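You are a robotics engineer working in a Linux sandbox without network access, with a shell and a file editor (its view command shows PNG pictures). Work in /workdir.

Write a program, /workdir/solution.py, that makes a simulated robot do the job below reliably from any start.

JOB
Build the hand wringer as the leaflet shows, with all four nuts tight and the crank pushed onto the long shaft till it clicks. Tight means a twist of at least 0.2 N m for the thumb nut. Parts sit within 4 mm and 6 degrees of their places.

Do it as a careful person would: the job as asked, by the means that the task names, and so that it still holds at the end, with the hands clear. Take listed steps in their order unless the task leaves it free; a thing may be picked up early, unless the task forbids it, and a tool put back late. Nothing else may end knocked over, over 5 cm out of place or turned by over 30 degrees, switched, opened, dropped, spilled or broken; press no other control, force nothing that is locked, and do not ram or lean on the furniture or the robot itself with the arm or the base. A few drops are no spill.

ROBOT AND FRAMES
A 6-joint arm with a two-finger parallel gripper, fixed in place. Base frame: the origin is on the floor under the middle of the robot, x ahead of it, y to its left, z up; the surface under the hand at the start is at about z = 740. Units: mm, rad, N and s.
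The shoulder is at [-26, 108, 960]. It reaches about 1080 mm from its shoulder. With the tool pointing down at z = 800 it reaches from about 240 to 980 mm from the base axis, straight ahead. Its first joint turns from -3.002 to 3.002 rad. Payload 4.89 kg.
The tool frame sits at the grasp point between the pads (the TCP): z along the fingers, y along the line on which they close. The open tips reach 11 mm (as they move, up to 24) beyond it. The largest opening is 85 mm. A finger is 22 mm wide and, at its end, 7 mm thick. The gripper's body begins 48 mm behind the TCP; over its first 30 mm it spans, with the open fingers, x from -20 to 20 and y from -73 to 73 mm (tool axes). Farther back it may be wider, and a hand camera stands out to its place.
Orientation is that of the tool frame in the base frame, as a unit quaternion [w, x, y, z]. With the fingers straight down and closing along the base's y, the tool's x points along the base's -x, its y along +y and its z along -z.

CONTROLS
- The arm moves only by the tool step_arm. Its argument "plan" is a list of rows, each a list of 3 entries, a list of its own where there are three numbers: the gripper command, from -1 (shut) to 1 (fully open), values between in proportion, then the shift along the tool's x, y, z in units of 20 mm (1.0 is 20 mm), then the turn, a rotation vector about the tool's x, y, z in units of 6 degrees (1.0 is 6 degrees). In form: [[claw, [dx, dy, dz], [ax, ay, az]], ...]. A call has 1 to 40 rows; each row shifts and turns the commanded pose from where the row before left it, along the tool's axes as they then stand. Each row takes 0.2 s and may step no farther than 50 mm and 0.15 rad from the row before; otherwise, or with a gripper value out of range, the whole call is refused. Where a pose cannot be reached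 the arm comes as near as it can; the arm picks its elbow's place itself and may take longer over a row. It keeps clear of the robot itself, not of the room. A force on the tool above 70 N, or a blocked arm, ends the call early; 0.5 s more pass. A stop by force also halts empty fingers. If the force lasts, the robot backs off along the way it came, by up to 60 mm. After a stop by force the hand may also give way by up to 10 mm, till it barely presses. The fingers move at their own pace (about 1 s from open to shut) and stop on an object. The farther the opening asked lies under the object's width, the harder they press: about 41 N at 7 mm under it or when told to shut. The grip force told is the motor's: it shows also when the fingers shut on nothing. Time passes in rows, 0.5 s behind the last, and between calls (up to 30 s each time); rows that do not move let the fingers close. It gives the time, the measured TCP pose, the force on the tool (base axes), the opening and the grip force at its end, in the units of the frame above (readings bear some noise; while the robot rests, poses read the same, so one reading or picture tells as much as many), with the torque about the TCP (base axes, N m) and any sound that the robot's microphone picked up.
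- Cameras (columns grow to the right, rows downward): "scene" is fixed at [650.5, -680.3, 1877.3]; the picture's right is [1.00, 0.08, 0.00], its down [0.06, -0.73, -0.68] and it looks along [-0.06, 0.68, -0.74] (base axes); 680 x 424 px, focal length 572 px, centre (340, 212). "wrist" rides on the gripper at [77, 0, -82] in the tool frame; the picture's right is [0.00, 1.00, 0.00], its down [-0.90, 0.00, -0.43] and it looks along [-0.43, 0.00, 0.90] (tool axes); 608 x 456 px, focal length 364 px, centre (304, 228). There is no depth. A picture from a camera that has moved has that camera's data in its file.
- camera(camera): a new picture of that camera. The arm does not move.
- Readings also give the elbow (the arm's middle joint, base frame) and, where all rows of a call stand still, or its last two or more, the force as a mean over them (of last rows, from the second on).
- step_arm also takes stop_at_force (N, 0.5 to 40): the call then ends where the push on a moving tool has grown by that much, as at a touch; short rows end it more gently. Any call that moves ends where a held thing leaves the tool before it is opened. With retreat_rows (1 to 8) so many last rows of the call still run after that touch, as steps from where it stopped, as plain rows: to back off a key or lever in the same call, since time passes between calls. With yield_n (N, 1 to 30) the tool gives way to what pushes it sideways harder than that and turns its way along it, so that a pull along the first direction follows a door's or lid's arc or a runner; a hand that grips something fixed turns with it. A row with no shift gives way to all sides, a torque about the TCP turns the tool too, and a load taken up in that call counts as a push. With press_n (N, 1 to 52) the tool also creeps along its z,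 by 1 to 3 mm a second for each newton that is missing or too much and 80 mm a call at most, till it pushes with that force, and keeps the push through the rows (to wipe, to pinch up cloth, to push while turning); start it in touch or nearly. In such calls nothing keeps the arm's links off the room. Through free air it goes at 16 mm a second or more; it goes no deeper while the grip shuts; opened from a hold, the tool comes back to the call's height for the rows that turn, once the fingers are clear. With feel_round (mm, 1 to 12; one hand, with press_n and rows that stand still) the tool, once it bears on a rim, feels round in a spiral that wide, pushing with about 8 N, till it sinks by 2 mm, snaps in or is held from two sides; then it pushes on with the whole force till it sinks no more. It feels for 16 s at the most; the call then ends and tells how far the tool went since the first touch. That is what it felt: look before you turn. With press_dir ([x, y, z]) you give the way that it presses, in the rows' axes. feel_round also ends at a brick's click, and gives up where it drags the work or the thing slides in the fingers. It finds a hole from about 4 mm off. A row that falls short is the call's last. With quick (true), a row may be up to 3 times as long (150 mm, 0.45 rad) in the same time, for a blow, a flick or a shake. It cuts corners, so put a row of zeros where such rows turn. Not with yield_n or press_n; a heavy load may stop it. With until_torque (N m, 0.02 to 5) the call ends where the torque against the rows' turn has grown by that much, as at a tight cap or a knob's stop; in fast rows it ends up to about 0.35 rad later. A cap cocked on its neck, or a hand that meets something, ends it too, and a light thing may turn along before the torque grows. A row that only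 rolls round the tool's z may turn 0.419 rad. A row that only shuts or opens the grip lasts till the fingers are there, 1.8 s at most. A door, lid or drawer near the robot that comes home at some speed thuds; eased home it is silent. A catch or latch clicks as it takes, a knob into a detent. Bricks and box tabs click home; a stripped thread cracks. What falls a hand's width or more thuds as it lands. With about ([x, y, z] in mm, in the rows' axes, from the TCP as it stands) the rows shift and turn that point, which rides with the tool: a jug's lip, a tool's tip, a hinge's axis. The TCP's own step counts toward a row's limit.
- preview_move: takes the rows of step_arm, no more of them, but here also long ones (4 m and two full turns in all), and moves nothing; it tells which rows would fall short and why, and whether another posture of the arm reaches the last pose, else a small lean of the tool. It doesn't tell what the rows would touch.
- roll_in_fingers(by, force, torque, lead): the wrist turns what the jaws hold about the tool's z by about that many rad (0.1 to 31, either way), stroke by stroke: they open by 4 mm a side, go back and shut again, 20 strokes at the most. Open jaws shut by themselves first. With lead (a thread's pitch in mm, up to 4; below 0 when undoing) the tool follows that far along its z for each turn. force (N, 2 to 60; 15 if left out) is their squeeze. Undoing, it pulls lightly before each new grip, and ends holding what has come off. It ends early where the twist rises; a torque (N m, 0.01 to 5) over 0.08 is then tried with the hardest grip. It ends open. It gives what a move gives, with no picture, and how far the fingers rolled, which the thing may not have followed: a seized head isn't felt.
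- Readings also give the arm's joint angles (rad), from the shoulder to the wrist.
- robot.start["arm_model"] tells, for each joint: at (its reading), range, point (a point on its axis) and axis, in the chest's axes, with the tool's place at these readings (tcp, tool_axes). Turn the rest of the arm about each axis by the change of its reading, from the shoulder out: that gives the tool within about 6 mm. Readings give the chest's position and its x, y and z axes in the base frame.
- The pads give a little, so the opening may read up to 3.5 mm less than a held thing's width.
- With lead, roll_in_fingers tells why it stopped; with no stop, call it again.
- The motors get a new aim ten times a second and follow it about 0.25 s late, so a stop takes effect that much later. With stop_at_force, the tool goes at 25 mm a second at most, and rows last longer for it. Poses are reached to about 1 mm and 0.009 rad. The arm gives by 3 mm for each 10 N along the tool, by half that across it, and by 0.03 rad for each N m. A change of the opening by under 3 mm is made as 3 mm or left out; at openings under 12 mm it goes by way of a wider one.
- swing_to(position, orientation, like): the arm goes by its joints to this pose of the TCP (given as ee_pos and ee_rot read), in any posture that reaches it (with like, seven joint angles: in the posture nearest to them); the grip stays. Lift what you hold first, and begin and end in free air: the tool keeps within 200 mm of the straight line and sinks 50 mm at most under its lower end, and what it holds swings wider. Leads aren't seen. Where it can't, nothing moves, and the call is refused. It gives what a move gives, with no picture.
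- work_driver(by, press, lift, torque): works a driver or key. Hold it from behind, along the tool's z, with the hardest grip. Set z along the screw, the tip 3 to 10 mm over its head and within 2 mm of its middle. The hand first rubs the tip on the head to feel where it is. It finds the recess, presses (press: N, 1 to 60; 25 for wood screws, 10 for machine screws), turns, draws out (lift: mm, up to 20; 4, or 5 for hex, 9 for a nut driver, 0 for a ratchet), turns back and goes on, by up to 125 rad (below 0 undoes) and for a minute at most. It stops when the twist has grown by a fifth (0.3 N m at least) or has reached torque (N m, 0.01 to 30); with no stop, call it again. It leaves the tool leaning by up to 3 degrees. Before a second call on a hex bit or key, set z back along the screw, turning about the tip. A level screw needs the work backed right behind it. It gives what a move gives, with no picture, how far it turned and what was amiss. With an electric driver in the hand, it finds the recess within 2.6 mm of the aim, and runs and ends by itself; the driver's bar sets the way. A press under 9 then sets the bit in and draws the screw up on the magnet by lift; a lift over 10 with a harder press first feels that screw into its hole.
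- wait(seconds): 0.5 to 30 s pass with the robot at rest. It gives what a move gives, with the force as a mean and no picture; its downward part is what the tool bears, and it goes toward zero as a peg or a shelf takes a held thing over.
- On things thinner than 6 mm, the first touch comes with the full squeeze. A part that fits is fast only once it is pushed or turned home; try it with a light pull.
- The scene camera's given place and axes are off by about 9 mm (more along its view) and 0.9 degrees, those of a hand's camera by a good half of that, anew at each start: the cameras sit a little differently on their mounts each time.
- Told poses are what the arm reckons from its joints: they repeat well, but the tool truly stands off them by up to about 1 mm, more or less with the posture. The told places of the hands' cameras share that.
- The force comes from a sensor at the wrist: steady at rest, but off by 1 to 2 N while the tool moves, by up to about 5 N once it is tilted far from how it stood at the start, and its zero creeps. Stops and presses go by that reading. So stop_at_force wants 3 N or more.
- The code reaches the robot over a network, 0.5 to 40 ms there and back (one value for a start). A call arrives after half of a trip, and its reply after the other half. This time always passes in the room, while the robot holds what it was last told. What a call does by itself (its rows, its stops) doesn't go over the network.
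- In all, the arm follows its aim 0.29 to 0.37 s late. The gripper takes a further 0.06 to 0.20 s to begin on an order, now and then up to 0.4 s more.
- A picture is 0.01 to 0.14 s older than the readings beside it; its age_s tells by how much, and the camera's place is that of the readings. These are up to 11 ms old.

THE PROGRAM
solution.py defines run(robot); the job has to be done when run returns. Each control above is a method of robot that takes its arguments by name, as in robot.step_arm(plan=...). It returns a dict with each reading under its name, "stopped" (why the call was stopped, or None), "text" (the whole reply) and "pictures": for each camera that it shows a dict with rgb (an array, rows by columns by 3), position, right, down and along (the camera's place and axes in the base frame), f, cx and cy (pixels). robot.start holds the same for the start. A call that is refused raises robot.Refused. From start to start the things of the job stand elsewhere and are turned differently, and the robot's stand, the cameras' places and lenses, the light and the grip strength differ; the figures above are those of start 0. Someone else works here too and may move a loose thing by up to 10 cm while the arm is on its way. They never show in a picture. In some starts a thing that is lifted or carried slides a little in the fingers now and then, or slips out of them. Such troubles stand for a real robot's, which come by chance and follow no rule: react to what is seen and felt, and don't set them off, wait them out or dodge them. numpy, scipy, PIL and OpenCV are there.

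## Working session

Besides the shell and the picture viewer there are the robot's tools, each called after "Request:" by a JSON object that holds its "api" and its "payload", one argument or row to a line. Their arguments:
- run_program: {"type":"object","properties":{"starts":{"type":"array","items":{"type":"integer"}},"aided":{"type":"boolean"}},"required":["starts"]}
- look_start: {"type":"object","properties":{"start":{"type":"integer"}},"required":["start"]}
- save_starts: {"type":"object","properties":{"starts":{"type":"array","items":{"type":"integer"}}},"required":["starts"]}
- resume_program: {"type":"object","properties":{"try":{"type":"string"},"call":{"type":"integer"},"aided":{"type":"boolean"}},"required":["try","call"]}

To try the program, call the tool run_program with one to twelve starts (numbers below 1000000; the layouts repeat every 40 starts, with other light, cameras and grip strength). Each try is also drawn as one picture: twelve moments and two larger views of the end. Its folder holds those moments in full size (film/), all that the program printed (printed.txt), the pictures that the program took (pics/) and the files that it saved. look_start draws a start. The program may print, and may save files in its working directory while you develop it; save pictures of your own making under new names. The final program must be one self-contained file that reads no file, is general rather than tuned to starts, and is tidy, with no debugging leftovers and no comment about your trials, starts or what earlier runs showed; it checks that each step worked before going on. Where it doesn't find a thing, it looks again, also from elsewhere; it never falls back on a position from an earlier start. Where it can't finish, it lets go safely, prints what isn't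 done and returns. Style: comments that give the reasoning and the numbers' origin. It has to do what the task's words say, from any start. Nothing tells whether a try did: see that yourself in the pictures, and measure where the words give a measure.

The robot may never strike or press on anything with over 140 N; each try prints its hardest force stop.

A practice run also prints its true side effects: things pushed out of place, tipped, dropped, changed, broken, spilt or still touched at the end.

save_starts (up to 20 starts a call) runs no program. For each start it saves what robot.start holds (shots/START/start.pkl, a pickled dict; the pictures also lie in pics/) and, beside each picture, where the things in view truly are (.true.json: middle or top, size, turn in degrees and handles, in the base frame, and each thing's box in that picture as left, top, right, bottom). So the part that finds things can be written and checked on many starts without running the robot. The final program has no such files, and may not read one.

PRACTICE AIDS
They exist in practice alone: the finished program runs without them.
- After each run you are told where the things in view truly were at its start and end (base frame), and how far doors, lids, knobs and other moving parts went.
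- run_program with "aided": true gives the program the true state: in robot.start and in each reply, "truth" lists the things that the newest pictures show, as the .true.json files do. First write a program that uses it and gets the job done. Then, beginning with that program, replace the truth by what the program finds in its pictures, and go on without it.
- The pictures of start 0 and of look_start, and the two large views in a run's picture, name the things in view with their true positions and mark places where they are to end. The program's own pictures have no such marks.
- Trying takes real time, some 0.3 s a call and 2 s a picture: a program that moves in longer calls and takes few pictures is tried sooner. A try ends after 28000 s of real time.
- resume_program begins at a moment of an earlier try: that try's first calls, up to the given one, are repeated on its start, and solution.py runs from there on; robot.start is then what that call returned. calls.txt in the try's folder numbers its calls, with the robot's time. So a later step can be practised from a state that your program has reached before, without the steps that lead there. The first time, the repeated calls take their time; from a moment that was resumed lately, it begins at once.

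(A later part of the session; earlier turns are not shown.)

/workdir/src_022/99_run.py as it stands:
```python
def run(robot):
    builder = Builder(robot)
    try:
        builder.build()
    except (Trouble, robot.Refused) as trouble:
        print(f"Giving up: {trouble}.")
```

```bash
cd /workdir && cat src/00_head.py src/10_geometry.py src/20_parts.py
```

```text
"""Builds the hand wringer in the order of its leaflet.

The hand camera surveys the table and calibrates its own mount on the holes of the parts. Every
part is found by fitting a model of it to the pictures, looked at again just before it is taken,
measured in the fingers, put in its place with guarded moves and checked there. A model of the
arm and of all things on the table keeps every move clear.

Units are mm, rad and N. A pose is a 4 x 4 matrix, in the base frame unless said otherwise.
"""
import contextlib
import copy
import itertools
from functools import cached_property, lru_cache

import cv2
import numpy as np
from scipy.optimize import least_squares
from scipy.spatial import ConvexHull, Delaunay, cKDTree
from scipy.spatial.transform import Rotation

TABLE_Z = 740.0  # as the task gives it; the calibration refines it


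class Trouble(Exception):
    """A step did not go as planned. The caller may look again and retry."""


class Slip(Trouble):
    """The held part has left the fingers."""
# --------------------------------------------------------------------------------------------
# Geometry
# --------------------------------------------------------------------------------------------

X, Y, Z = np.eye(3)
rad = np.radians


def unit(v):
    return v / np.maximum(np.linalg.norm(v, axis=-1, keepdims=True), 1e-12)


def pose(rotation, position):
    T = np.eye(4)
    T[:3, :3], T[:3, 3] = rotation, position
    return T


def shift(offset):
    return pose(np.eye(3), offset)


def turn(rotation_vector):
    return pose(cv2.Rodrigues(np.array(rotation_vector, float))[0], (0, 0, 0))


def flat(x, y, z, yaw):
    return shift((x, y, z)) @ turn(Z * yaw)


def inv(T):
    return pose(T[:3, :3].T, -T[:3, :3].T @ T[:3, 3])


def carry(T, points):
    return np.asarray(points, float) @ T[:3, :3].T + T[:3, 3]


def up(T, height, axis=Z):
    return shift(axis * height) @ T


def back(T, distance):
    return T @ shift(-Z * distance)


def rotvec(T):
    return Rotation.from_matrix(T[:3, :3]).as_rotvec()


def yaw_of(T):
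    return np.arctan2(T[1, 0], T[0, 0])


def gap(A, B):
    """Distance and angle between two poses."""
    return np.linalg.norm(A[:3, 3] - B[:3, 3]), np.linalg.norm(rotvec(inv(A) @ B))


def twist(A, B):
    """The shift and the turn from A to B, in base axes."""
    return np.r_[B[:3, 3] - A[:3, 3], rotvec(B @ inv(A))]


def blend(A, B, t):
    rotation = A @ turn(rotvec(inv(A) @ B) * t)
    return pose(rotation[:3, :3], A[:3, 3] + t * (B[:3, 3] - A[:3, 3]))


def grid(*axes):
    """All combinations of the values, one to a row."""
    return np.stack(np.meshgrid(*axes, indexing="ij"), -1).reshape(-1, len(axes)).astype(float)


def spaced(a, b, spacing):
    """Points from a to b, both included, no farther apart than spacing."""
    a, b = np.asarray(a, float), np.asarray(b, float)
    return np.linspace(a, b, max(2, int(np.ceil(np.linalg.norm(b - a) / spacing)) + 1))


def ring(centre, axis, radius, count=24):
    u = unit(np.cross(axis, X if abs(axis[0]) < 0.9 else Y))
    angles = np.linspace(0, 2 * np.pi, count, endpoint=False)[:, None]
    return np.asarray(centre) + radius * (np.cos(angles) * u + np.sin(angles) * np.cross(axis, u))


class Solid:
    """The convex hull of some points, in one paint."""

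    def __init__(self, points, paint):
        self.points, self.paint = np.asarray(points, float), paint
        self.hull = ConvexHull(self.points)
        _, first, self.face_of = np.unique(np.round(self.hull.equations, 4) + 0.0, axis=0,
                                           return_index=True, return_inverse=True)
        self.planes = self.hull.equations[first]
        self.centre = self.points.mean(0)
        self.radius = np.linalg.norm(self.points - self.centre, axis=1).max()

    def edges(self):
        """Yields both ends of each edge and the normals of the two faces that meet in it."""
        faces = self.face_of.ravel()
        for i, (corners, neighbours) in enumerate(zip(self.hull.simplices, self.hull.neighbors)):
            for k, j in enumerate(neighbours):
                if j > i and faces[i] != faces[j]:
                    a, b = self.points[np.delete(corners, k)]
                    yield a, b, self.planes[faces[i], :3], self.planes[faces[j], :3]

    def skin(self, spacing):
        """Points that cover the surface, with their normals."""
        found = []
        for corners, plane in zip(self.points[self.hull.simplices], self.hull.equations):
            opposite = np.linalg.norm(np.roll(corners, 1, 0) - np.roll(corners, 2, 0), axis=1)
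            apex, b, c = np.roll(corners, -opposite.argmin(), 0)
            rows = int(opposite.max() / (0.7 * spacing)) + 2
            for t in np.linspace(0, 1, rows):
                row = spaced(apex + t * (b - apex), apex + t * (c - apex), 0.7 * spacing)
                found.append(np.c_[row, np.tile(plane[:3], (len(row), 1))])
        found = np.vstack(found)
        cells = np.c_[np.floor(found[:, :3] / spacing + 0.37), np.round(found[:, 3:])]
        found = found[np.unique(cells, axis=0, return_index=True)[1]]
        return found[:, :3], found[:, 3:]

    def depth(self, points):
        """How far inside the points lie (below 0: outside)."""
        return -(points @ self.planes[:, :3].T + self.planes[:, 3]).max(1)

    def hides(self, points, eye):
        """Which of the points the solid hides from the eye. Its own skin (0.3 mm) does not."""
        hidden = np.zeros(len(points), bool)
        sight = eye - points
        aside = np.linalg.norm(np.cross(self.centre - points, unit(sight)), axis=1)
        near = aside < self.radius
        outside = points[near] @ self.planes[:, :3].T + self.planes[:, 3] + 0.3
        rate = sight[near] @ self.planes[:, :3].T + 1e-9
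        crossing = -outside / rate
        enter = np.where(rate < 0, crossing, 0).max(1, initial=0)
        hidden[near] = enter < np.where(rate > 0, crossing, 1).min(1, initial=1)
        return hidden


def box(xs, ys, zs, paint):
    return Solid(grid(xs, ys, zs), paint)


def lathe(origin, axis, profile, paint):
    """A turned solid; the profile lists (distance along the axis, radius)."""
    return Solid(np.vstack([ring(np.add(origin, axis * t), axis, r) for t, r in profile]), paint)


class Model:
    """A thing's shape: convex solids and the mouths of its holes (centre, axis, radius)."""

    def __init__(self, solids, holes=()):
        self.solids = solids
        self.holes = [(np.array(centre, float), axis, radius) for centre, axis, radius in holes]
        self.corners = np.vstack([solid.points for solid in solids])
        self.middle = (self.corners.min(0) + self.corners.max(0)) / 2
        self.size = np.linalg.norm(self.corners - self.middle, axis=1).max()

    def outermost(self, points):
        return ~np.any([solid.depth(points) > 0.2 for solid in self.solids], axis=0)

    @cached_property
    def skin(self):
        """Surface points about 3 mm apart, their normals and their paints."""
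        skins = [solid.skin(3.0) for solid in self.solids]
        points, normals = (np.vstack(column) for column in zip(*skins))
        paints = np.concatenate([[s.paint] * len(p) for s, (p, _) in zip(self.solids, skins)])
        keep = self.outermost(points + 0.5 * normals)
        return points[keep], normals[keep], paints[keep]

    @cached_property
    def edges(self):
        """Samples along all edges: place, direction, both face normals, weight, paint."""
        spacing = np.clip(self.size / 25, 1.5, 4.0)
        rows, paints = [], []

        def add(a, b, first, second, weight, paint):
            length = np.linalg.norm(b - a)
            count = max(1, round(length / spacing))
            for t in (np.arange(count) + 0.5) / count:
                rows.append(np.r_[a + t * (b - a), (b - a) / length, first, second,
                                  weight * length / count / spacing])
                paints.append(paint)

        for solid in self.solids:
            for edge in solid.edges():
                add(*edge, 1.0, solid.paint)
        for centre, axis, radius in self.holes:  # the clearest edges there are, so they count more
            mouth = ring(centre, axis, radius)
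            for a, b in zip(mouth, np.roll(mouth, 1, 0)):
                add(a, b, axis, unit(centre - (a + b) / 2), 2.0, "hole")
        rows = np.array(rows)
        keep = self.outermost(rows[:, :3] + 0.4 * unit(rows[:, 6:9] + rows[:, 9:12]))
        return (*np.hsplit(rows[keep, :12], 4), rows[keep, 12], np.array(paints)[keep])

    def hides(self, points, eye):
        return np.any([solid.hides(points, eye) for solid in self.solids], axis=0)
# --------------------------------------------------------------------------------------------
# The kit. All sizes are measured on the parts, by triangulation with the hand camera.
# The frame's own axes: x along it to the right (the crank's side in the leaflet), y to the back,
# z up from the table. Parts have their origin under their middle; rollers and crank on their axis.
# --------------------------------------------------------------------------------------------

STUD_X, STUD_Y, STUD_TOP = 120.0, 26.0, 208.0
SHOULDER = 187.0  # here the stud's thinner thread ends; a hole that is 0.5 mm off catches on it
PLATE_TOP, PEDESTAL_TOP = 8.0, 75.0
HEIGHT = {"lower block": 18.0, "middle block": 44.0, "upper block": 18.0, "buffer": 20.0,
          "top bar": 12.0, "nut": 16.0, "pan": 26.0}
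BLOCKS = ("lower block", "middle block", "upper block")
ROLLERS = ("drive roller", "pressure roller")
PIN_HEIGHT = 11.0  # the upper block's pin, which takes the buffer
SHAFT_END = 162.0  # the long shaft's end, from the middle of the drive roller
CRANK_THROW, HUB_LENGTH, CRANK_PLATE = 66.0, 27.0, 6.5
BORE_DEPTH = 20.5  # the crank goes this far onto the shaft
PITCH, THREAD = 1.25, 7.0  # M8; a nut slides down till it is this far over the bar

# The stack on each pedestal. A roller's axis lies in the joint between two blocks.
LEVEL = {"pan": PLATE_TOP, "lower block": PEDESTAL_TOP}
LEVEL["drive roller"] = LEVEL["middle block"] = PEDESTAL_TOP + HEIGHT["lower block"]
LEVEL["pressure roller"] = LEVEL["upper block"] = LEVEL["middle block"] + HEIGHT["middle block"]
LEVEL["buffer"] = LEVEL["upper block"] + HEIGHT["upper block"]
LEVEL["top bar"] = LEVEL["buffer"] + HEIGHT["buffer"]
LEVEL["nut"] = LEVEL["top bar"] + HEIGHT["top bar"]
LEVEL["crank"] = LEVEL["drive roller"] - 1  # the 10 mm shaft lies at the bottom of a 12 mm bore

# The leaflet is a 420 x 305 mm card that leans back; its 4 x 3 panels are framed in black.
LEAFLET_UP = np.array([0, np.sin(rad(29.5)), np.cos(rad(29.5))])
PANEL_COLUMNS, PANEL_ROWS = np.linspace(-201, 201, 5), np.linspace(8, 272, 4)


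def frame_model():
    solids = [box((-148.5, 148.5), (-69, 69), (0, PLATE_TOP), "green")]
    for side in (-1, 1):
        xs = (side * 108.5, side * 131.5)
        solids.append(Solid(np.vstack([grid(xs, (-61.5, 61.5), [PLATE_TOP]),
                                       grid(xs, (-40, 40), [PEDESTAL_TOP])]), "green"))
        solids += [lathe((side * STUD_X, y, 0), Z, [(PEDESTAL_TOP, 4), (STUD_TOP - 1, 4),
                                                    (STUD_TOP, 3)], "steel")
                   for y in (-STUD_Y, STUD_Y)]
        ribs = (PLATE_TOP, PLATE_TOP + 5)  # they fence the pan in
        solids.append(box((side * 83, side * 87), (-25, 25), ribs, "green"))
        solids += [box((side * 34, side * 66), (y - 2, y + 2), ribs, "green") for y in (-54.5, 54.5)]
    return Model(solids)


def block_model(kind, paint):
    top = HEIGHT[kind]
    solids = [box((-36, 36), (-10, 10), (0, top), paint)]
    if kind == "upper block":
        solids.append(lathe((0, 0, top), Z, [(0, 3.5), (PIN_HEIGHT - 1.5, 3.5), (PIN_HEIGHT, 2.2)],
                            "steel"))
    return Model(solids, [((x, 0, z), axis, 4.5) for x in (-STUD_Y, STUD_Y)
                          for z, axis in ((top, Z), (0, -Z))])


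def roller_model(paint, right_end):
    origin = (0, 0, 0)
    return Model([lathe(origin, X, [(-86, 20), (-84, 22), (84, 22), (86, 20)], paint),
                  lathe(origin, X, [(-109, 5.5), (-106, 9), (106, 9), (109, 5.5)], "steel"),
                  lathe(origin, X, [(-135, 4), (-134, 5), (right_end - 1, 5), (right_end, 4)], "steel")])


def bar_model():
    zs = (0, HEIGHT["top bar"])
    return Model([box((-109, 109), (-15.3, 15.3), zs, "green")]
                 + [box((s * 108, s * 132), (-36, 36), zs, "green") for s in (-1, 1)],
                 [((x, y, zs[1]), Z, 4.5) for x in (-STUD_X, STUD_X) for y in (-STUD_Y, STUD_Y)])


def pan_model():
    """160 x 100 mm over a 2.5 mm bead that runs round the rim; the tub counts as filled."""
    def outline(radius, z):
        return [(x + radius * np.cos(a), y + radius * np.sin(a), z)
                for i, (x, y) in enumerate(((72, 42), (-72, 42), (-72, -42), (72, -42)))
                for a in rad(90 * i + np.array([0, 45, 90]))]

    rim = np.array(outline(6.5, 24.5))
    beads = [Solid(np.vstack([ring(end, unit(b - a), 1.25, 12) for end in (a, b)]), "line")
             for a, b in zip(rim, np.roll(rim, 1, 0))]
    return Model([Solid(outline(5, 0) + outline(6.5, 2) + outline(6.5, 24.5), "steel")] + beads)


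def crank_model():
    """As it hangs on the shaft: the bore's mouth at the origin, the hub along x, the arm down."""
    back, handle = HUB_LENGTH, (HUB_LENGTH, 0, -CRANK_THROW)
    return Model([lathe((0, 0, 0), X, [(0, 10.8), (back, 10.8)], "green"),
                  box((back - CRANK_PLATE, back), (-7, 7), (0, -CRANK_THROW - 8.5), "green"),
                  lathe(handle, X, [(0, 7.5), (5, 10.6), (53.5, 10.6), (58.5, 7.5)], "red")],
                 [((0, 0, 0), -X, 5.2)])


def leaflet_model():
    """The card and the fold behind it; the origin is the middle of its lower edge."""
    top = 305 * LEAFLET_UP
    return Model([Solid([(x, y, z) for x in (-210, 210)
                         for y, z in ((0, 0), (top[1], top[2]), (top[1] + 20, 0))], "card")])


MODELS = {
    "frame": frame_model(),
    "stud tip": Model([lathe((0, 0, 0), Z, [(-30, 4), (-1, 4), (0, 3)], "steel")]),
    "shaft end": Model([lathe((0, 0, 0), X, [(-28, 5), (-1, 5), (0, 4)], "steel")]),
    "leaflet": leaflet_model(),
    "cradle": Model([box((-57, 57), (-42, 42), (0, 6), "wood")]  # the half under one roller
                    + [box((s * 38, s * 54), (-28, 28), (6, 15), "wood") for s in (-1, 1)]),
    "pan": pan_model(),
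    "lower block": block_model("lower block", "tan"),
    "middle block": block_model("middle block", "white"),
    "upper block": block_model("upper block", "brown"),
    "drive roller": roller_model("cream", SHAFT_END),
    "pressure roller": roller_model("grey", 135),
    "buffer": Model([lathe((0, 0, 0), Z, [(0, 10.7), (20, 10.7)], "red")],
                    [((0, 0, 20), Z, 4.3), ((0, 0, 0), -Z, 4.3)]),
    "top bar": bar_model(),
    "nut": Model([lathe((0, 0, 0), Z, [(5, 12.7), (16, 12.7)], "brass"),
                  lathe((0, 0, 0), Z, [(0, 8.5), (5, 8.5)], "brass")],
                 [((0, 0, 16), Z, 3.9), ((0, 0, 0), -Z, 3.9)]),
    "crank": crank_model(),
}
KIT = {"pan": 1, "lower block": 2, "drive roller": 1, "middle block": 2, "pressure roller": 1,
       "upper block": 2, "buffer": 2, "top bar": 1, "nut": 4, "crank": 1}

# The turns about their x in which the small parts can stay after a fall. At 50 degrees a nut rests
# on the rims of its collar and its head.
TUMBLES = {**dict.fromkeys(BLOCKS + ("buffer",), rad([90])), "nut": rad([50, 90, 180])}


def lying(kind, tilt):
    """The pose of a part on a level at z = 0, turned about its x."""
    return up(turn(X * tilt), -carry(turn(X * tilt), MODELS[kind].corners)[:, 2].min())


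def rests(kind, fallen):
    """The ways a part may lie. As laid out, the rollers are in a cradle and the crank on a side."""
    if kind == "crank":
        return [lying(kind, np.pi / 2), lying(kind, -np.pi / 2)]
    if kind in ROLLERS:
        return [shift(Z * 28)] + [lying(kind, 0)] * fallen
    return [np.eye(4)] + [lying(kind, tilt) for tilt in TUMBLES.get(kind, []) if fallen]


class Thing:
    """One thing on the table, in the fingers or in the wringer."""

    def __init__(self, kind, T):
        self.kind, self.model, self.T = kind, MODELS[kind], T
        self.loose = kind in KIT

    @property
    def middle(self):
        return carry(self.T, self.model.middle)

    @property
    def tumbled(self):
        return self.kind in TUMBLES and self.T[2, 2] < np.cos(rad(30))

    def overlaps(self, other):
        """Whether the two would have to be more than 2 mm inside each other."""
        if np.linalg.norm(self.middle - other.middle) > self.model.size + other.model.size:
            return False
        for a, b in ((self, other), (other, self)):
            points = carry(inv(b.T) @ a.T, np.vstack([a.model.skin[0][::3], a.model.middle]))
            if any(np.any(solid.depth(points) > 2) for solid in b.model.solids):
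                return True
        return self.kind == other.kind and np.linalg.norm(self.middle - other.middle) < 15
```

```bash
cd /workdir && cat src/30_arm.py src/50_plan.py src/99_run.py
```

```text
# --------------------------------------------------------------------------------------------
# The arm: kinematics, the shape of the hand, and moves
# --------------------------------------------------------------------------------------------

DOWN = turn(Y * np.pi)  # fingers down, closing along y, the camera on the -x side
FULL_OPENING = 85.0


def tip_reach(opening):
    """How far the finger tips reach beyond the TCP: they swing on 57 mm links (11 to 24 mm)."""
    return np.sqrt(57.15 ** 2 - (opening / 2 - 4.9) ** 2) - 32.6


@lru_cache(maxsize=None)
def hand_spheres(opening):
    """Spheres (x, y, z, radius) in the tool frame that fill the hand, measured in pictures."""
    half, tip = opening / 2, tip_reach(opening)
    elbow = (half + 25.5, tip - 50)  # where the outer link meets the finger
    crank = (61 + 0.04 * opening, -69 - 0.2 * opening)  # its upper end
    rows = []

    def bar(a, b, half_width, radius):
        """A link from a to b (y, z) on either side."""
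        across = max(half_width - radius, 0)
        for y, z in spaced(a, b, 1.2 * radius):
            for x in spaced([-across], [across], 1.3 * radius)[:, 0]:
                rows.extend([(x, y, z, radius), (x, -y, z, radius)])

    bar((half + 3.6, tip - 3.3), (half + 3.6, tip - 35), 11.3, 3.6)  # pad
    bar((half + 7, tip - 10), (half + 7, tip - 40), 8, 4.5)  # its backing
    bar((half + 8, tip - 45), elbow, 15, 7)
    bar(elbow, crank, 14, 7)
    bar((half + 8, tip - 45), (13, -77), 19.5, 7)  # inner link
    bar((6, -58), (55, -80), 15, 10)  # palm
    bar((6, -76), (50, -92), 16, 13)
    rows += [(x, y, -116, 14) for x, y, _ in ring((0, 0, 0), Z, 25, 12)]  # body, 75 mm across
    rows += [(0, 0, z, 41) for z in range(-140, -250, -18)]
    rows += [(*c, 10) for c in grid((-47, -39), (-8, 8), (-93, -104, -115))]  # box opposite camera
    rows += [(*c, 13) for c in grid((76, 87), (-5, 5), (-95, -107))]  # camera housing
    rows += [(x, 0, z, 9) for x, z in spaced((40, -122), (68, -110), 10)]
    return np.array(rows)


def finger_model(opening):
    """What the fingers hide from the hand camera, 1.5 mm oversize, in the tool frame."""
    half, tip = opening / 2, tip_reach(opening)
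    solids = []
    for s in (-1, 1):
        solids.append(box((-12.5, 12.5), (s * (half - 0.8), s * (half + 12)),
                          (tip + 1.5, tip - 40), "black"))
        solids.append(Solid(np.vstack([
            grid((-16, 16), (s * half, s * (half + 33)), (tip - 38, tip - 55)),
            grid((-21, 21), (s * 5, s * 72), [-75])]), "black"))
    return Model(solids)


class Kinematics:
    """Closed-form kinematics, elbow up, with the link lengths that the robot reports."""

    def __init__(self, start):
        model = start["arm_model"]
        points = np.array(model["point"]) + start["chest position"]
        self.base = points[0]
        sideways = np.array(model["axis"][1])
        self.upper = np.linalg.norm(np.cross(points[3] - points[1], sideways))
        self.fore = np.linalg.norm(points[4] - points[3])
        self.side_near = (points[4] - self.base) @ sideways
        self.side = (points[5] - self.base) @ sideways
        wrist_axis, tool_axis = np.array(model["axis"][5]), np.array(model["axis"][6])
        self.wrist = abs((points[6] - points[5]) @ wrist_axis)
        self.tool = (np.add(model["tcp"], start["chest position"]) - points[5]) @ tool_axis
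        # Keep off the joint ends, the stretched elbow and the folded wrist.
        self.limits = np.array(model["range"])[[0, 1, 3, 4, 5, 6]] + (0.1, -0.1)
        self.limits[2], self.limits[4] = (0.16, 2.6), (0.4, 2.74)

    def joints(self, T, slack=0.0):
        """Joint angles for a tool pose, or None where it is out of reach."""
        z = T[:3, 2]
        wrist = T[:3, 3] - self.tool * z - self.base
        distance = np.hypot(wrist[0], wrist[1])
        if distance < 270 - 400 * slack:  # nearer, the hand meets the robot's own stand
            return None
        pan = np.arctan2(wrist[1], wrist[0]) - np.arcsin(self.side / distance)
        out = np.array([np.cos(pan), np.sin(pan), 0])
        # The second wrist joint's axis is square to the tool's and lies in the arm's plane.
        lean = np.arctan2(z @ out, -z[2])
        link = np.cos(lean) * out + np.sin(lean) * Z
        r, h = wrist @ out - self.wrist * np.cos(lean), wrist[2] - self.wrist * np.sin(lean)
        bend = (r * r + h * h - self.upper ** 2 - self.fore ** 2) / (2 * self.upper * self.fore)
        if abs(bend) > 1 + slack:
            return None
        elbow = np.arccos(min(bend, 1))
        lift = np.arctan2(r, h) - np.arctan2(self.fore * np.sin(elbow),
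                                             self.upper + self.fore * np.cos(elbow))
        q = np.array([pan, lift, elbow, lift + elbow + lean,
                      np.arccos(np.clip(z[1] * out[0] - z[0] * out[1], -1, 1)),
                      np.arctan2(-T[:3, 1] @ -link, T[:3, 0] @ -link)])
        inside = np.all(q > self.limits[:, 0] - slack) and np.all(q < self.limits[:, 1] + slack)
        return q if inside else None

    def links(self, q):
        """The elbow, the first wrist joint, and the directions across the arm and along its end."""
        out = np.array([np.cos(q[0]), np.sin(q[0]), 0])
        across = np.array([-out[1], out[0], 0])
        upper, fore, link = (np.sin(a) * out + np.cos(a) * Z
                             for a in (q[1], q[1] + q[2], q[1] + q[2] - q[3] + np.pi / 2))
        elbow = self.base + self.upper * upper + self.side_near * across
        return elbow, elbow + self.fore * fore, across, link

    def tool_pose(self, q):
        _, wrist, across, link = self.links(q)
        z = np.cos(q[4]) * across + np.sin(q[4]) * np.cross(across, link)
        x = np.sin(q[5]) * np.cross(link, z) - np.cos(q[5]) * link
        at = wrist + (self.side - self.side_near) * across + self.wrist * link + self.tool * z
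        return pose(np.c_[x, np.cross(z, x), z], at)

    def spheres(self, q):
        """Spheres that fill the forearm and the wrist, whose housings are 80 to 90 mm across."""
        elbow, wrist, across, link = self.links(q)
        second = wrist + (self.side - self.side_near) * across
        centres = np.vstack([np.linspace(elbow, wrist, 14), np.linspace(wrist - 25 * across, second, 6),
                             np.linspace(second - 15 * link, second + (self.wrist + 12) * link, 5)])
        return np.c_[centres, np.full(len(centres), 47.0)]


class Arm:
    """Moves the tool along given poses and keeps the newest readings."""

    MAX_ROWS = 40
    NOISE = np.repeat([0.5, 0.004], 3)  # how far stiction leaves the tool off the commanded pose

    def __init__(self, robot):
        self.robot = robot
        self.kinematics = Kinematics(robot.start)
        self.read(robot.start)
        self.aim, self.doubt = self.T, np.diag(self.NOISE ** 2)  # the commanded pose, its covariance
        self.opening = self.width  # the opening that is asked for
        self.grasp = None  # the opening that was read when the fingers shut on a part
        self.heard = ""

    def read(self, reply):
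        w, x, y, z = reply["ee_rot"]
        self.T = pose(Rotation.from_quat([x, y, z, w]).as_matrix(), reply["ee_pos"])
        self.force = np.array(reply.get("mean force") or reply["contact_force"], float)
        self.torque = np.array(reply["torque"], float)
        self.width, self.stopped, self.text = reply["grip_width"], reply["stopped"], reply["text"]

    def follow(self, poses, **options):
        """One row to each pose. Returns False if a stop ended the move early."""
        for first in range(0, len(poses), self.MAX_ROWS):
            way = [self.aim] + poses[first:first + self.MAX_ROWS]
            claw = float(np.clip(2 * self.opening / FULL_OPENING - 1, -1, 1))
            steps = [inv(A) @ B for A, B in zip(way, way[1:])]
            plan = [[claw, np.round(step[:3, 3] / 20, 7).tolist(),
                     np.round(rotvec(step) / rad(6), 7).tolist()] for step in steps]
            try:
                self.read(self.robot.step_arm(plan=plan, **options))
            except self.robot.Refused as refusal:
                raise Trouble(f"a move was refused ({refusal})") from None
            self.heard += " ".join(line for line in self.text.splitlines() if "heard" in line)
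            kept = self.reckon(way)
            if self.grasp and ("left the tool" in self.text
                               or self.width < self.grasp - min(3, self.grasp / 2)):
                self.grasp = None
                raise Slip("the part has left the fingers")
            if self.stopped or not kept:
                return False
        return True

    def reckon(self, way):
        """Keeps track of the commanded pose, from which the rows count but which is not told.

        A Kalman filter: since rows go along the tool's axes, a tenth of a degree that is reckoned
        wrongly grows to a millimetre on a long move. Returns whether the tool kept to the way.
        """
        self.aim = way[-1]
        if self.stopped:  # it is left on the line of a row, as far along as the tool got
            passed = [(blend(A, B, t), twist(A, B)) for A, B in zip(way, way[1:])
                      for t in np.linspace(0, 1, 11) if np.any(A != B)] or [(self.aim, np.zeros(6))]
            self.aim, row = min(passed, key=lambda p: np.linalg.norm(twist(p[0], self.T) / self.NOISE))
            self.doubt = self.doubt + 9 * np.outer(row, row)
        spreading = np.eye(6)
        spreading[:3, 3:] = np.cross(np.eye(3), self.aim[:3, 3] - way[0][:3, 3]).T
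        self.doubt = spreading @ self.doubt @ spreading.T + np.diag((self.NOISE / 6) ** 2)
        # The arm gives by 0.3 mm for each N and by 0.03 rad for each N m.
        noise = self.NOISE + np.repeat([0.3 * np.linalg.norm(self.force),
                                        0.03 * np.linalg.norm(self.torque)], 3)
        miss, spread = twist(self.aim, self.T), self.doubt + np.diag(noise ** 2)
        if "now the measured one" in self.text or np.any(abs(miss) > 5 * np.sqrt(np.diag(spread))):
            self.aim, self.doubt = self.T, np.diag((2 * noise) ** 2)
            return False
        gain = self.doubt @ np.linalg.inv(spread)
        step, self.doubt = gain @ miss, self.doubt - gain @ self.doubt
        self.aim = pose((turn(step[3:]) @ self.aim)[:3, :3], self.aim[:3, 3] + step[:3])
        return True

    def towards(self, T, step):
        """Poses on the straight way to T, at most step apart."""
        distance, angle = gap(self.aim, T)
        count = max(1, int(np.ceil(max(distance / step, angle / 0.1))))
        return [blend(self.aim, T, (i + 1) / count) for i in range(count)]

    def line(self, T, step=15.0, **options):
        return self.follow(self.towards(T, step) + [T, T], **options)

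    def set_opening(self, opening):
        self.opening, self.grasp = opening, None
        self.follow([self.aim])

    def rest(self, rows=3):
        """Stands still, which gives the force as a mean."""
        self.follow([self.aim] * rows)
# --------------------------------------------------------------------------------------------
# Keeping clear
# --------------------------------------------------------------------------------------------

class Room:
    """The things that a move has to keep clear of, and the part that the fingers hold."""

    FAR = 30.0  # clearances beyond this are not told apart
    SLACK = 0.17  # a move may begin beyond the joint limits that plans keep to, even fully stretched

    def __init__(self, kinematics, things, table, floor=None):
        """floor: a height to keep the whole hand above."""
        self.kinematics, self.table, self.floor = kinematics, table, floor
        skins = [carry(thing.T, thing.model.skin[0]) for thing in things]
        self.tree = cKDTree(np.vstack(skins + [np.zeros((1, 3))]), balanced_tree=False)
        self.hand = hand_spheres(FULL_OPENING)

    def using(self, opening, load=None, in_hand=None):
        """The same room for a hand with this opening, and with a model at a pose in the tool frame."""
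        room = copy.copy(self)
        room.hand = hand_spheres(round(opening))
        if load is not None:
            points = carry(in_hand, load.skin[0])
            points = points[np.unique(np.round(points / 6), axis=0, return_index=True)[1]]
            room.hand = np.vstack([room.hand, np.c_[points, np.full(len(points), 1.0)]])
        return room

    def distance(self, spheres):
        """The least gap between the spheres and the things."""
        gaps = [self.FAR]
        for group in (spheres[spheres[:, 3] < 16], spheres[spheres[:, 3] >= 16]):
            if len(group):
                reach = self.FAR + group[:, 3].max()
                gaps.append((self.tree.query(group[:, :3], distance_upper_bound=reach)[0]
                             - group[:, 3]).min())
        return min(gaps)

    def clearance(self, T, slack=0.0):
        """The least gap at this tool pose; far below zero where it is out of reach."""
        q = self.kinematics.joints(T, slack)
        if q is None:
            return -1000.0
        spheres = np.vstack([np.c_[carry(T, self.hand[:, :3]), self.hand[:, 3]],
                             self.kinematics.spheres(q)])
        above = spheres[:, 2] - spheres[:, 3] - (self.floor or self.table)
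        # Pads and load work right at the table, whose height is known far better than a thing's place.
        above[spheres[:, 3] < 5] += 10
        return min(above.min(), self.distance(spheres))

    def raised(self, T, height):
        """The pose lifted to a height, and drawn towards the base as far as the reach demands."""
        lifted = shift(Z * max(height - T[2, 3], 0)) @ T
        inwards = unit((self.kinematics.base - T[:3, 3]) * (1, 1, 0))
        for drawn in range(0, 300, 15):
            if self.kinematics.joints(shift(inwards * drawn) @ lifted) is not None:
                return shift(inwards * drawn) @ lifted
        return lifted

    def escape(self, T):
        """Poses that lead out of a tight spot: up, and aside to where the gap is widest."""
        way, steps = [T], 15 * unit(grid((-1, 0, 1), (-1, 0, 1), (0, 1)))
        for _ in range(20):
            way.append(max((shift(step) @ way[-1] for step in steps),
                           key=lambda P: self.clearance(P) + 0.1 * min(P[2, 3], self.table + 260)))
        return way[2::2]

    def leg(self, A, B, step):
        """Poses from A to B, slow at both ends so that the lagging arm cuts no corner."""
        distance, angle = gap(A, B)
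        if distance < 0.5 and angle < 0.005:
            return []
        qa, qb = (self.kinematics.joints(T, self.SLACK) for T in (A, B))
        if qa is None or qb is None:
            return None
        for bowed in (False, True):  # straight if the reach allows, else as the joints go
            count = int(max(distance / step, abs(qb - qa).max() / 0.12)) + 1
            while True:
                speeds = np.r_[0.35, 0.7, np.ones(count - 1), 0.7, 0.35]
                poses = [A]
                for t in np.cumsum(speeds) / speeds.sum():
                    T = self.kinematics.tool_pose(qa + t * (qb - qa))
                    poses.append(T if bowed else pose(T[:3, :3], blend(A, B, t)[:3, 3]))
                steps = np.array([gap(a, b) for a, b in zip(poses, poses[1:])])
                if steps[:, 0].max() < step + 1 and steps[:, 1].max() < 0.14:
                    break
                count += 1 + count // 5
            if bowed or all(self.kinematics.joints(T, 0.05) is not None for T in poses[1:]):
                return poses[1:-1] + [B]

    def route(self, A, B, step=45.0):
        """Poses of a clear way from A to B, or None."""
        ends = [self.clearance(T, self.SLACK) for T in (A, B)]

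        def clear(poses, margin):
            for before, T in zip([A] + poses, poses):
                distance, angle = gap(before, T)
                count = int((distance + 150 * angle) / 22) + 1
                for between in (blend(before, T, (i + 1) / count) for i in range(count)):
                    # Near its ends the way cannot be clearer than they are.
                    need = min([margin] + [end - 1 + 0.1 * gap(between, E)[0]
                                           for end, E in zip(ends, (A, B))])
                    if self.clearance(between, self.SLACK) < need:
                        return False
            return True

        def escapes():
            yield [A], [B]
            yield self.escape(A), [B]
            yield self.escape(A), self.escape(B)[::-1]

        def ways():
            # Longer ways pass over the height of any loose part, since one may have been moved.
            near = np.linalg.norm((A - B)[:2, 3]) < 40
            yield [] if near else [self.raised(T, self.table + 100) for T in (A, B)]
            for out, home in escapes():
                top = max(out[-1][2, 3], home[0][2, 3])
                for height in [top] + [h for h in self.table + np.arange(130, 460, 40) if h > top]:
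                    yield out + [self.raised(out[-1], height), self.raised(home[0], height)] + home
            generator = np.random.default_rng(0)
            for _ in range(40):  # detours at random
                yield [self.raised(shift(generator.normal(0, 40, 3) * (1, 1, 0)) @ T,
                                   self.table + generator.uniform(200, 450)) for T in (A, B)]

        for margin in (18.0, 8.0):
            for vias in ways():
                legs = [self.leg(a, b, step) for a, b in zip([A] + vias, vias + [B])]
                if all(leg is not None for leg in legs) and clear(sum(legs, []), margin):
                    return sum(legs, []) + [B]
        return None
def run(robot):
    builder = Builder(robot)
    try:
        builder.build()
    except Trouble as trouble:
        print(f"Stopping, since {trouble}.")
    builder.withdraw()
    undone = builder.undone()
    print("Not done: " + "; ".join(undone) + "." if undone else "The wringer is built.")
```

```bash
cd /workdir && cat src/60_bench.py src/70_holds.py
```

```text
# --------------------------------------------------------------------------------------------
# The bench: what is where, and the looking that keeps this true
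# --------------------------------------------------------------------------------------------

# Where the survey looks, in the frame's axes: x, y and the heading of the view (0: to the back).
# Different headings turn the camera about, which is what shows the error of its mount.
SURVEY = [(0, -60, 0), (-330, -60, 0), (-180, -120, -75), (-220, 230, 0), (40, 60, -130),
          (330, -120, 0), (330, 130, 0), (250, -40, 80)]
SECOND_SURVEY = [(-450, -150, 40), (-100, -250, 0), (200, -260, 0), (520, -150, 0), (500, 120, 40),
                 (150, 230, 30), (-60, 150, 60), (-350, 120, -40), (0, 0, 90)]
FOUND = 0.55  # share of edges: true fits have 0.6 to 0.85, false ones stay under 0.55
ALL_ROUND = np.arange(0, 2 * np.pi, rad(4))


def upright(T):
    """The base frame's axes at the origin of a pose, as a pose in that one's frame."""
    return pose(T[:3, :3].T, (0, 0, 0))


class Bench:
    def __init__(self, robot):
        self.robot, self.arm, self.mount = robot, Arm(robot), Mount()
        self.table, self.off_table, self.things, self.frame = TABLE_Z, None, [], None
        self.held, self.in_hand = None, None  # the thing in the fingers, its pose in the tool frame
        self.lost_at = None  # where a part was last known that has not been looked for since
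        self.floor = TABLE_Z + 290  # above the leaflet, the tallest thing, until all is located
        self.first_view = View(robot.start["pictures"]["wrist"], self.mount, self.arm.T,
                               self.arm.width)
        self.lens = inv(self.arm.T) @ self.first_view.told

    def others(self, *things):
        return [thing for thing in self.things if thing not in things]

    def loose(self, kind):
        return [thing for thing in self.things if thing.loose and thing.kind == kind]

    def missing(self):
        """The kinds of which a part is not accounted for."""
        return [kind for kind, count in KIT.items()
                if sum(thing.kind == kind for thing in self.things) < count]

    def strike_off(self, thing):
        self.things.remove(thing)
        self.lost_at = thing.middle

    def room(self, *without):
        return Room(self.arm.kinematics, self.others(self.held, *without), self.table, self.floor)

    def way_to(self, T):
        arm = self.arm
        room = self.room().using(max(arm.width, arm.opening), self.held and self.held.model,
                                 self.in_hand)
        return room.route(arm.aim, T, step=32.0 if self.held else 45.0)

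    def go(self, T):
        """Moves to a pose on a clear way."""
        way = self.way_to(T)
        if way is None:
            raise Trouble("there is no clear way")
        if not self.arm.follow(way + [T]):
            raise Trouble(f"a move ended early ({self.arm.stopped or 'out of reach'})")

    def picture(self):
        picture = self.robot.camera(camera="wrist")["pictures"]["wrist"]
        if self.held:
            self.held.T = self.arm.T @ self.in_hand
        return View(picture, self.mount, self.arm.T, self.arm.width)

    def look_at(self, target, heading, distance=430):
        """A picture of a spot, as near to this heading and as steep as the reach allows."""
        room = self.room().using(self.arm.opening)
        choices = itertools.product((0, 20, -20, 40, -40, 70, -70, 100, -100), (75, 65, 55, 45),
                                    (0, 40, 90))
        for aside, steep, back in sorted(choices, key=lambda c: abs(c[0]) / 20 - c[1] / 10 + c[2] / 50):
            bearing = turn(Z * (heading + rad(aside)))[:3, :3]
            along, right = bearing @ (np.cos(rad(steep)), 0, -np.sin(rad(steep))), bearing[:, 1]
            T = pose(np.c_[right, np.cross(along, right), along],
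                     target - along * (distance + back)) @ inv(self.lens)
            if room.clearance(T) > (0 if self.floor else 20):
                try:
                    self.go(T)
                    return [self.picture()]
                except Trouble:
                    continue
        return []

    def look_round(self, F, spots):
        return [view for x, y, heading in spots
                for view in self.look_at(carry(F, (x, y, 0)), yaw_of(F) + rad(90 + heading))]

    def facing_robot(self, F):
        """The frame is the same from both sides but for its label, which faces the worker."""
        return F if F[:3, 1] @ (F[:3, 3] - self.arm.kinematics.base) > 0 else F @ turn(Z * np.pi)

    def survey(self):
        """Calibrates the camera and locates everything."""
        # The scene camera is good to some 25 mm: enough to tell where to look.
        scene, frame = View(self.robot.start["pictures"]["scene"]), MODELS["frame"]
        probes = probes_of(frame, np.eye(4))
        F = self.facing_robot(sweep(probes, [scene], [], (flat(550, 0, TABLE_Z, 0), 450, 900),
                                    ALL_ROUND[:45], 1, cell=8.0)[0][0])
        self.arm.opening = FULL_OPENING
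        views = [self.first_view]
        for spots in (SURVEY, SECOND_SURVEY):
            views += self.look_round(F, spots)
            self.table, misfit = calibrate(views, self.mount)
            if misfit < 1 and self.take_stock(views, flat(*F[:2, 3], self.table, yaw_of(F))):
                break
        if self.frame is None or not any(thing.kind == "leaflet" for thing in self.things):
            raise Trouble("the frame or the leaflet is not found")
        self.floor, self.off_table = None, self.map_table(views)

    def map_table(self, views):
        """The spots that may not be table: they neither show its grey nor lie between the things."""
        spots = carry(self.frame.T, grid(np.arange(-720, 720, 15), np.arange(-450, 450, 15), [0]))
        votes = sum(view.sees(spots, self.things)
                    * (2 * sample(view.mask("table"), view.project(spots)[0]) - 1) for view in views)
        corners = np.vstack([carry(thing.T, thing.model.corners) for thing in self.things])
        between = Delaunay(corners[:, :2]).find_simplex(spots[:, :2]) >= 0
        return cKDTree(spots[(votes < 0.5) & ~between])

    def take_stock(self, views, F):
        """Lists all things afresh from the survey's views. Returns whether none is missing."""
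        self.things, self.frame = [], None
        for kind in HOLED.values():  # first, since the green bar would mislead the frame's search
            self.adopt(kind, from_holes(kind, views, self.table), views)
        poses = sweep(probes_of(MODELS["frame"], np.eye(4)), views, self.things, (F, 120, 120),
                      rad(np.arange(-20, 21, 2)), 3)
        if not self.adopt("frame", [T for T, _ in poses], views, reach=5):
            return False
        self.frame = self.things[-1]
        self.search(views, self.work_area())
        self.things += [Thing("cradle", flat(*roller.T[:2, 3], self.table, yaw_of(roller.T)))
                        for kind in ROLLERS for roller in self.loose(kind)]
        poses = sweep(leaflet_probes(), views, self.things,
                      (self.frame.T @ shift((-50, 240, 0)), 550, 170), rad(np.arange(-45, 46, 2)), 5)
        return self.adopt("leaflet", [T for T, _ in poses], views, reach=6) and not self.missing()

    def work_area(self):
        """All of the table that the arm can reach."""
        return self.frame.T @ shift((50, -20, 0)), 640, 360

    def adopt(self, kind, poses, views, reach=2.0, fallen=False):
        """Fits a kind's model from each pose and lists the best fits that are good enough."""
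        model, tall = MODELS[kind], [thing for thing in self.things if not thing.loose]
        fits = [fit(model, T, views, tall, reach, axes=upright(T)) for T in poses]
        if fallen:  # it may lie on the frame's plate or on another part, if that fits clearly better
            fits += [(T, score - 0.06) for T, score in (
                fit(model, up(T, height), views, tall, reach, ANYHOW, upright(T))
                for T in poses for height in (0, PLATE_TOP))]
        count = len(self.things)
        for T, score in sorted(fits, key=lambda found: -found[1]):
            thing = Thing(kind, T)
            if score < FOUND or sum(other.kind == kind for other in self.things) >= KIT.get(kind, 1):
                break
            paint = painted(model, T, views, tall)
            if (paint is None or paint > 0.4) and not any(
                    thing.overlaps(other) for other in self.others(self.held) if other.kind != "cradle"):
                self.things.append(thing)
        return len(self.things) > count

    def search(self, views, area, fallen=False):
        """Looks for the missing parts in an area of the views."""
        for kind in sorted(self.missing(), key=lambda kind: kind == "pan"):  # it has only its lines
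            poses = from_holes(kind, views, self.table) if kind in HOLED.values() else []
            poses = [T for T in poses if all(gap(T, thing.T)[0] > 5 for thing in self.things)]
            for rest in rests(kind, fallen):
                poses += [T @ rest for T, score in sweep(probes_of(MODELS[kind], rest), views,
                                                         self.things, area, ALL_ROUND, 5) if score > 0.25]
            self.adopt(kind, poses, views, 5, fallen)

    def review(self, views):
        """Checks the loose things that the views show: refines them, or strikes them off."""
        for thing in [thing for thing in self.others(self.held) if thing.loose]:
            others, points = self.others(thing), carry(thing.T, thing.model.skin[0][::7])
            if max(view.sees(points, others).mean() for view in views) > 0.45:
                T, score = fit(thing.model, thing.T, views, others, 2.0, axes=upright(thing.T))
                paint = painted(thing.model, T, views, others)  # unsure in the hand's own shade
                if score > FOUND + (-0.1 if paint is None or paint > 0.3 else 0.05):
                    thing.T = T
                else:
                    self.strike_off(thing)

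    def find_again(self):
        """Looks from three sides where a part was lost, then everywhere, till none is missing."""
        self.arm.opening = FULL_OPENING
        views, area = [], self.work_area()
        if self.lost_at is not None:
            spot = np.r_[self.lost_at[:2], self.table]
            outwards, area = np.arctan2(*(spot - self.arm.kinematics.base)[1::-1]), (shift(spot), 220, 220)
            for heading in rad([-75, 0, 75]):
                views += self.look_at(spot, outwards + heading, 340)
        for spots in ([], SURVEY, SECOND_SURVEY):
            views += self.look_round(self.frame.T, spots)
            if views:
                self.review(views)
                self.search(views, self.work_area() if spots else area, fallen=True)
            if not self.missing():
                break
        self.lost_at = None
# --------------------------------------------------------------------------------------------
# Ways to hold the parts, and their places
# --------------------------------------------------------------------------------------------

PINCH = 6.0  # the pads bear on a part about this far behind their tips
LENGTH = {**dict.fromkeys(BLOCKS, 72.0), "buffer": 22.0, "nut": 25.5}  # along the part's x
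# Leaning outwards gains some 4 mm of reach for each degree.
LEANS = rad([0] + [sign * angle for angle in (6, 12, 18, 24, 30, 40, 50, 60) for sign in (1, -1)])


class Hold:
    """The tool's pose in a part's frame, for a grip at a spot with the pads closing along across."""

    def __init__(self, spot, across, width, lean=0.0, ground=0.0, cost=0.0, spare=16.0, down=-Z):
        """ground: what lies under the pads, as a height against down. spare: extra opening."""
        rotation = np.c_[np.cross(across, down), across, down] @ turn(Y * lean)[:3, :3]
        # The lowest corner of the 22 mm wide pads stays 2.5 mm off the ground.
        lowest = -down @ spot - PINCH * np.cos(lean) - 11 * abs(np.sin(lean))
        spot = spot - down * max(ground + 2.5 - lowest, 0)
        self.T = pose(rotation, spot - rotation[:, 2] * (tip_reach(width) - PINCH))
        self.width, self.opening = width, min(width + spare, FULL_OPENING)
        self.lean, self.across, self.cost = lean, across, cost + abs(lean)


def holds_on(kind):
    """Yields (a turn of the part, a hold on the part so turned)."""
    same = np.eye(4)
    for lean in LEANS:
        if kind in ("nut", "buffer"):
            # A high grip passes over the frame's plate where a part lies close to it.
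            for ground, spare, cost in ((0, 16, 0), (0, 8, 0.15), (PLATE_TOP, 10, 0.5)):
                hold = Hold(Z * 10, Y, LENGTH[kind], lean, ground, cost, spare)
                if ground and abs(lean) > rad(13):
                    continue
                for yaw in np.arange(0, 2 * np.pi, rad(15)):
                    yield turn(Z * yaw), hold
        for side in (1, -1):
            if kind in BLOCKS:
                for z, cost in ((max(HEIGHT[kind] - 16, 10.5), 0), (HEIGHT[kind] - 1, 0.25)):
                    # A leaning hand grips off the middle, so that its palm stays between the studs.
                    along = -side * np.clip(75 * np.tan(lean), -14, 14)
                    for spare, tight in ((16, 0), (7, 0.1)):
                        yield same, Hold(X * along + Z * z, side * Y, 20, lean, cost=cost + tight,
                                         spare=spare)
                    # By an end; also askew, where the pads turn the block square as they shut.
                    for along, skew in itertools.product((-27, 27), rad([0, 12, -12, 24, -24])):
                        yield (shift(X * along) @ turn(Z * skew) @ shift(-X * along),
                               Hold(X * along + Z * z, side * Y, 20, lean, spare=9 + 40 * abs(skew),
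                                    cost=cost + 0.4 + 4 * abs(skew)))
                    yield same, Hold(Z * z, side * X, LENGTH[kind], lean, cost=cost + 0.2)
            elif kind in ROLLERS:
                # Off the middle towards the camera's end, so that the camera sees that end.
                for roll in rad([0, 10, -10, 20, -20]):
                    yield turn(X * roll), Hold(-side * 14 * X - 6 * Z, side * Y, 44, lean, -22,
                                               abs(roll), spare=14)
            elif kind == "top bar":
                for along, cost in ((32, 0), (0, 0.3), (-32, 0.6), (60, 0.7), (-60, 0.9)):
                    yield same, Hold(-side * along * X + 8.5 * Z, side * Y, 30.5, lean, cost=cost)
            elif kind == "pan":
                # By a wall: in its middle, off it, or aslant, where the pads tip the pan up.
                for wall, (along, tip) in itertools.product(
                        (48.5 * Y, -48.5 * Y, 78.5 * X, -78.5 * X),
                        ((0, 0), (25, 0), (-25, 0), (0, rad(8)), (0, rad(16)))):
                    edge = np.cross(Z, unit(wall))
                    yield (shift(wall) @ turn(edge * tip) @ shift(-wall),
                           Hold(wall + along * edge + 14 * Z, side * abs(unit(wall)), 3.0, lean, 3.5,
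                                0.2 * abs(edge[1]) + abs(along) / 50 + 3 * tip, spare=20))
            elif kind == "crank":  # it may lie on either side; by the hub, or by the arm's middle
                for way in (1, -1):
                    for spot, across, width, cost in ((X * 5.5, Z, 21.6, 0),
                                                      ((23.75, 0, -33), X, CRANK_PLATE, 0.2)):
                        yield same, Hold(np.array(spot), way * across, width, lean, -10.8, cost,
                                         spare=12, down=side * Y)


def turning_holds(kind, before, after):
    """Yields the holds in which a part can be turned about its x from one tilt to another: the
    hand leans one way as it takes the part, and the other way as it sets it down."""
    for aside, side in itertools.product(rad([0, 10, -10, 20, -20]), (1, -1)):
        down = carry(turn(-X * ((before + after) / 2 + aside)), -Z)
        hold = Hold(Z * (HEIGHT[kind] / 2 + 2), side * X, LENGTH[kind], ground=-99, spare=12, down=down)
        tips = grid((-11, 11), [0], [tip_reach(hold.width)])
        while min(carry(lying(kind, tilt) @ hold.T, tips)[:, 2].min() for tilt in (before, after)) < 2:
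            hold.T = back(hold.T, 0.5)
        yield hold


HOLDS = {kind: list(holds_on(kind)) for kind in KIT}


class Place:
    """Where a part belongs and how it gets there, in the frame's axes."""

    def __init__(self, name, kind, x=0.0, y=0.0):
        self.name, self.kind = name, kind
        self.thing, self.done = None, False  # the part that was put in; whether it was seen to sit
        self.T = flat(x, y, LEVEL[kind], np.pi / 2 if kind in BLOCKS else 0)
        self.axis = X if kind == "crank" else Z  # heights over the seat count along it
        # The heights at which the part may catch, and where its way in begins: clear of the studs,
        # but for the pan, which goes in between them, and the crank, which has to leave the shaft's
        # end in view.
        tips, shoulder = STUD_TOP - LEVEL[kind], SHOULDER - LEVEL[kind]
        self.ledges = {"pan": [], "buffer": [PIN_HEIGHT], "nut": [tips], "crank": [BORE_DEPTH],
                       **dict.fromkeys(ROLLERS, [])}.get(kind, [tips, shoulder])
        self.above = {"pan": 75, "crank": BORE_DEPTH + 25,
                      **dict.fromkeys(ROLLERS, tips + 22)}.get(kind, tips + 16)
        # How far a nut has been screwed down, and the hand's yaw in which the pads lie flat on it.
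        self.turned, self.flats = 0.0, None

    def poses(self, F):
        """All the poses in the base frame that come to the same."""
        steps = {"drive roller": 1, "nut": 12, "crank": 36}.get(self.kind, 2)
        first = turn(Z * np.pi / 2) if self.kind == "buffer" else np.eye(4)  # pads between the studs
        return [F @ self.T @ first @ turn(self.axis * 2 * np.pi * i / steps) for i in range(steps)]

    def suits(self, hold):
        """Whether the part can be put in with this hold at all."""
        if self.kind in BLOCKS:  # only a nearly upright hand over the middle fits between the studs
            palm = carry(hold.T, -Z * 63)
            return abs(hold.lean) < rad(13) and abs(hold.across[1]) == 1 and abs(palm[0]) < 4
        if self.kind == "crank":  # by the hub, with the camera on the handle's side
            return hold.T[0, 0] > 0.9 and hold.across[0] == 0
        return self.kind not in ("buffer", "nut") or abs(hold.lean) < rad(21)


def leaflet_order():
    """Steps 2 to 10 of the leaflet; step 1 is the frame, which stands ready."""
    def pair(kind):
        return [Place(f"{name} {kind}", kind, x) for name, x in (("left", -STUD_X), ("right", STUD_X))]

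    # The nuts go on crosswise, so that the bar comes down level.
    nuts = [Place(f"{row} {side} nut", "nut", x * STUD_X, y * STUD_Y) for row, side, x, y in (
        ("back", "left", -1, 1), ("front", "right", 1, -1), ("back", "right", 1, 1),
        ("front", "left", -1, -1))]
    return [Place("drip pan", "pan"), *pair("lower block"), Place("drive roller", "drive roller"),
            *pair("middle block"), Place("pressure roller", "pressure roller"), *pair("upper block"),
            *pair("buffer"), Place("top bar", "top bar"), *nuts,
            Place("crank", "crank", SHAFT_END - BORE_DEPTH)]
```

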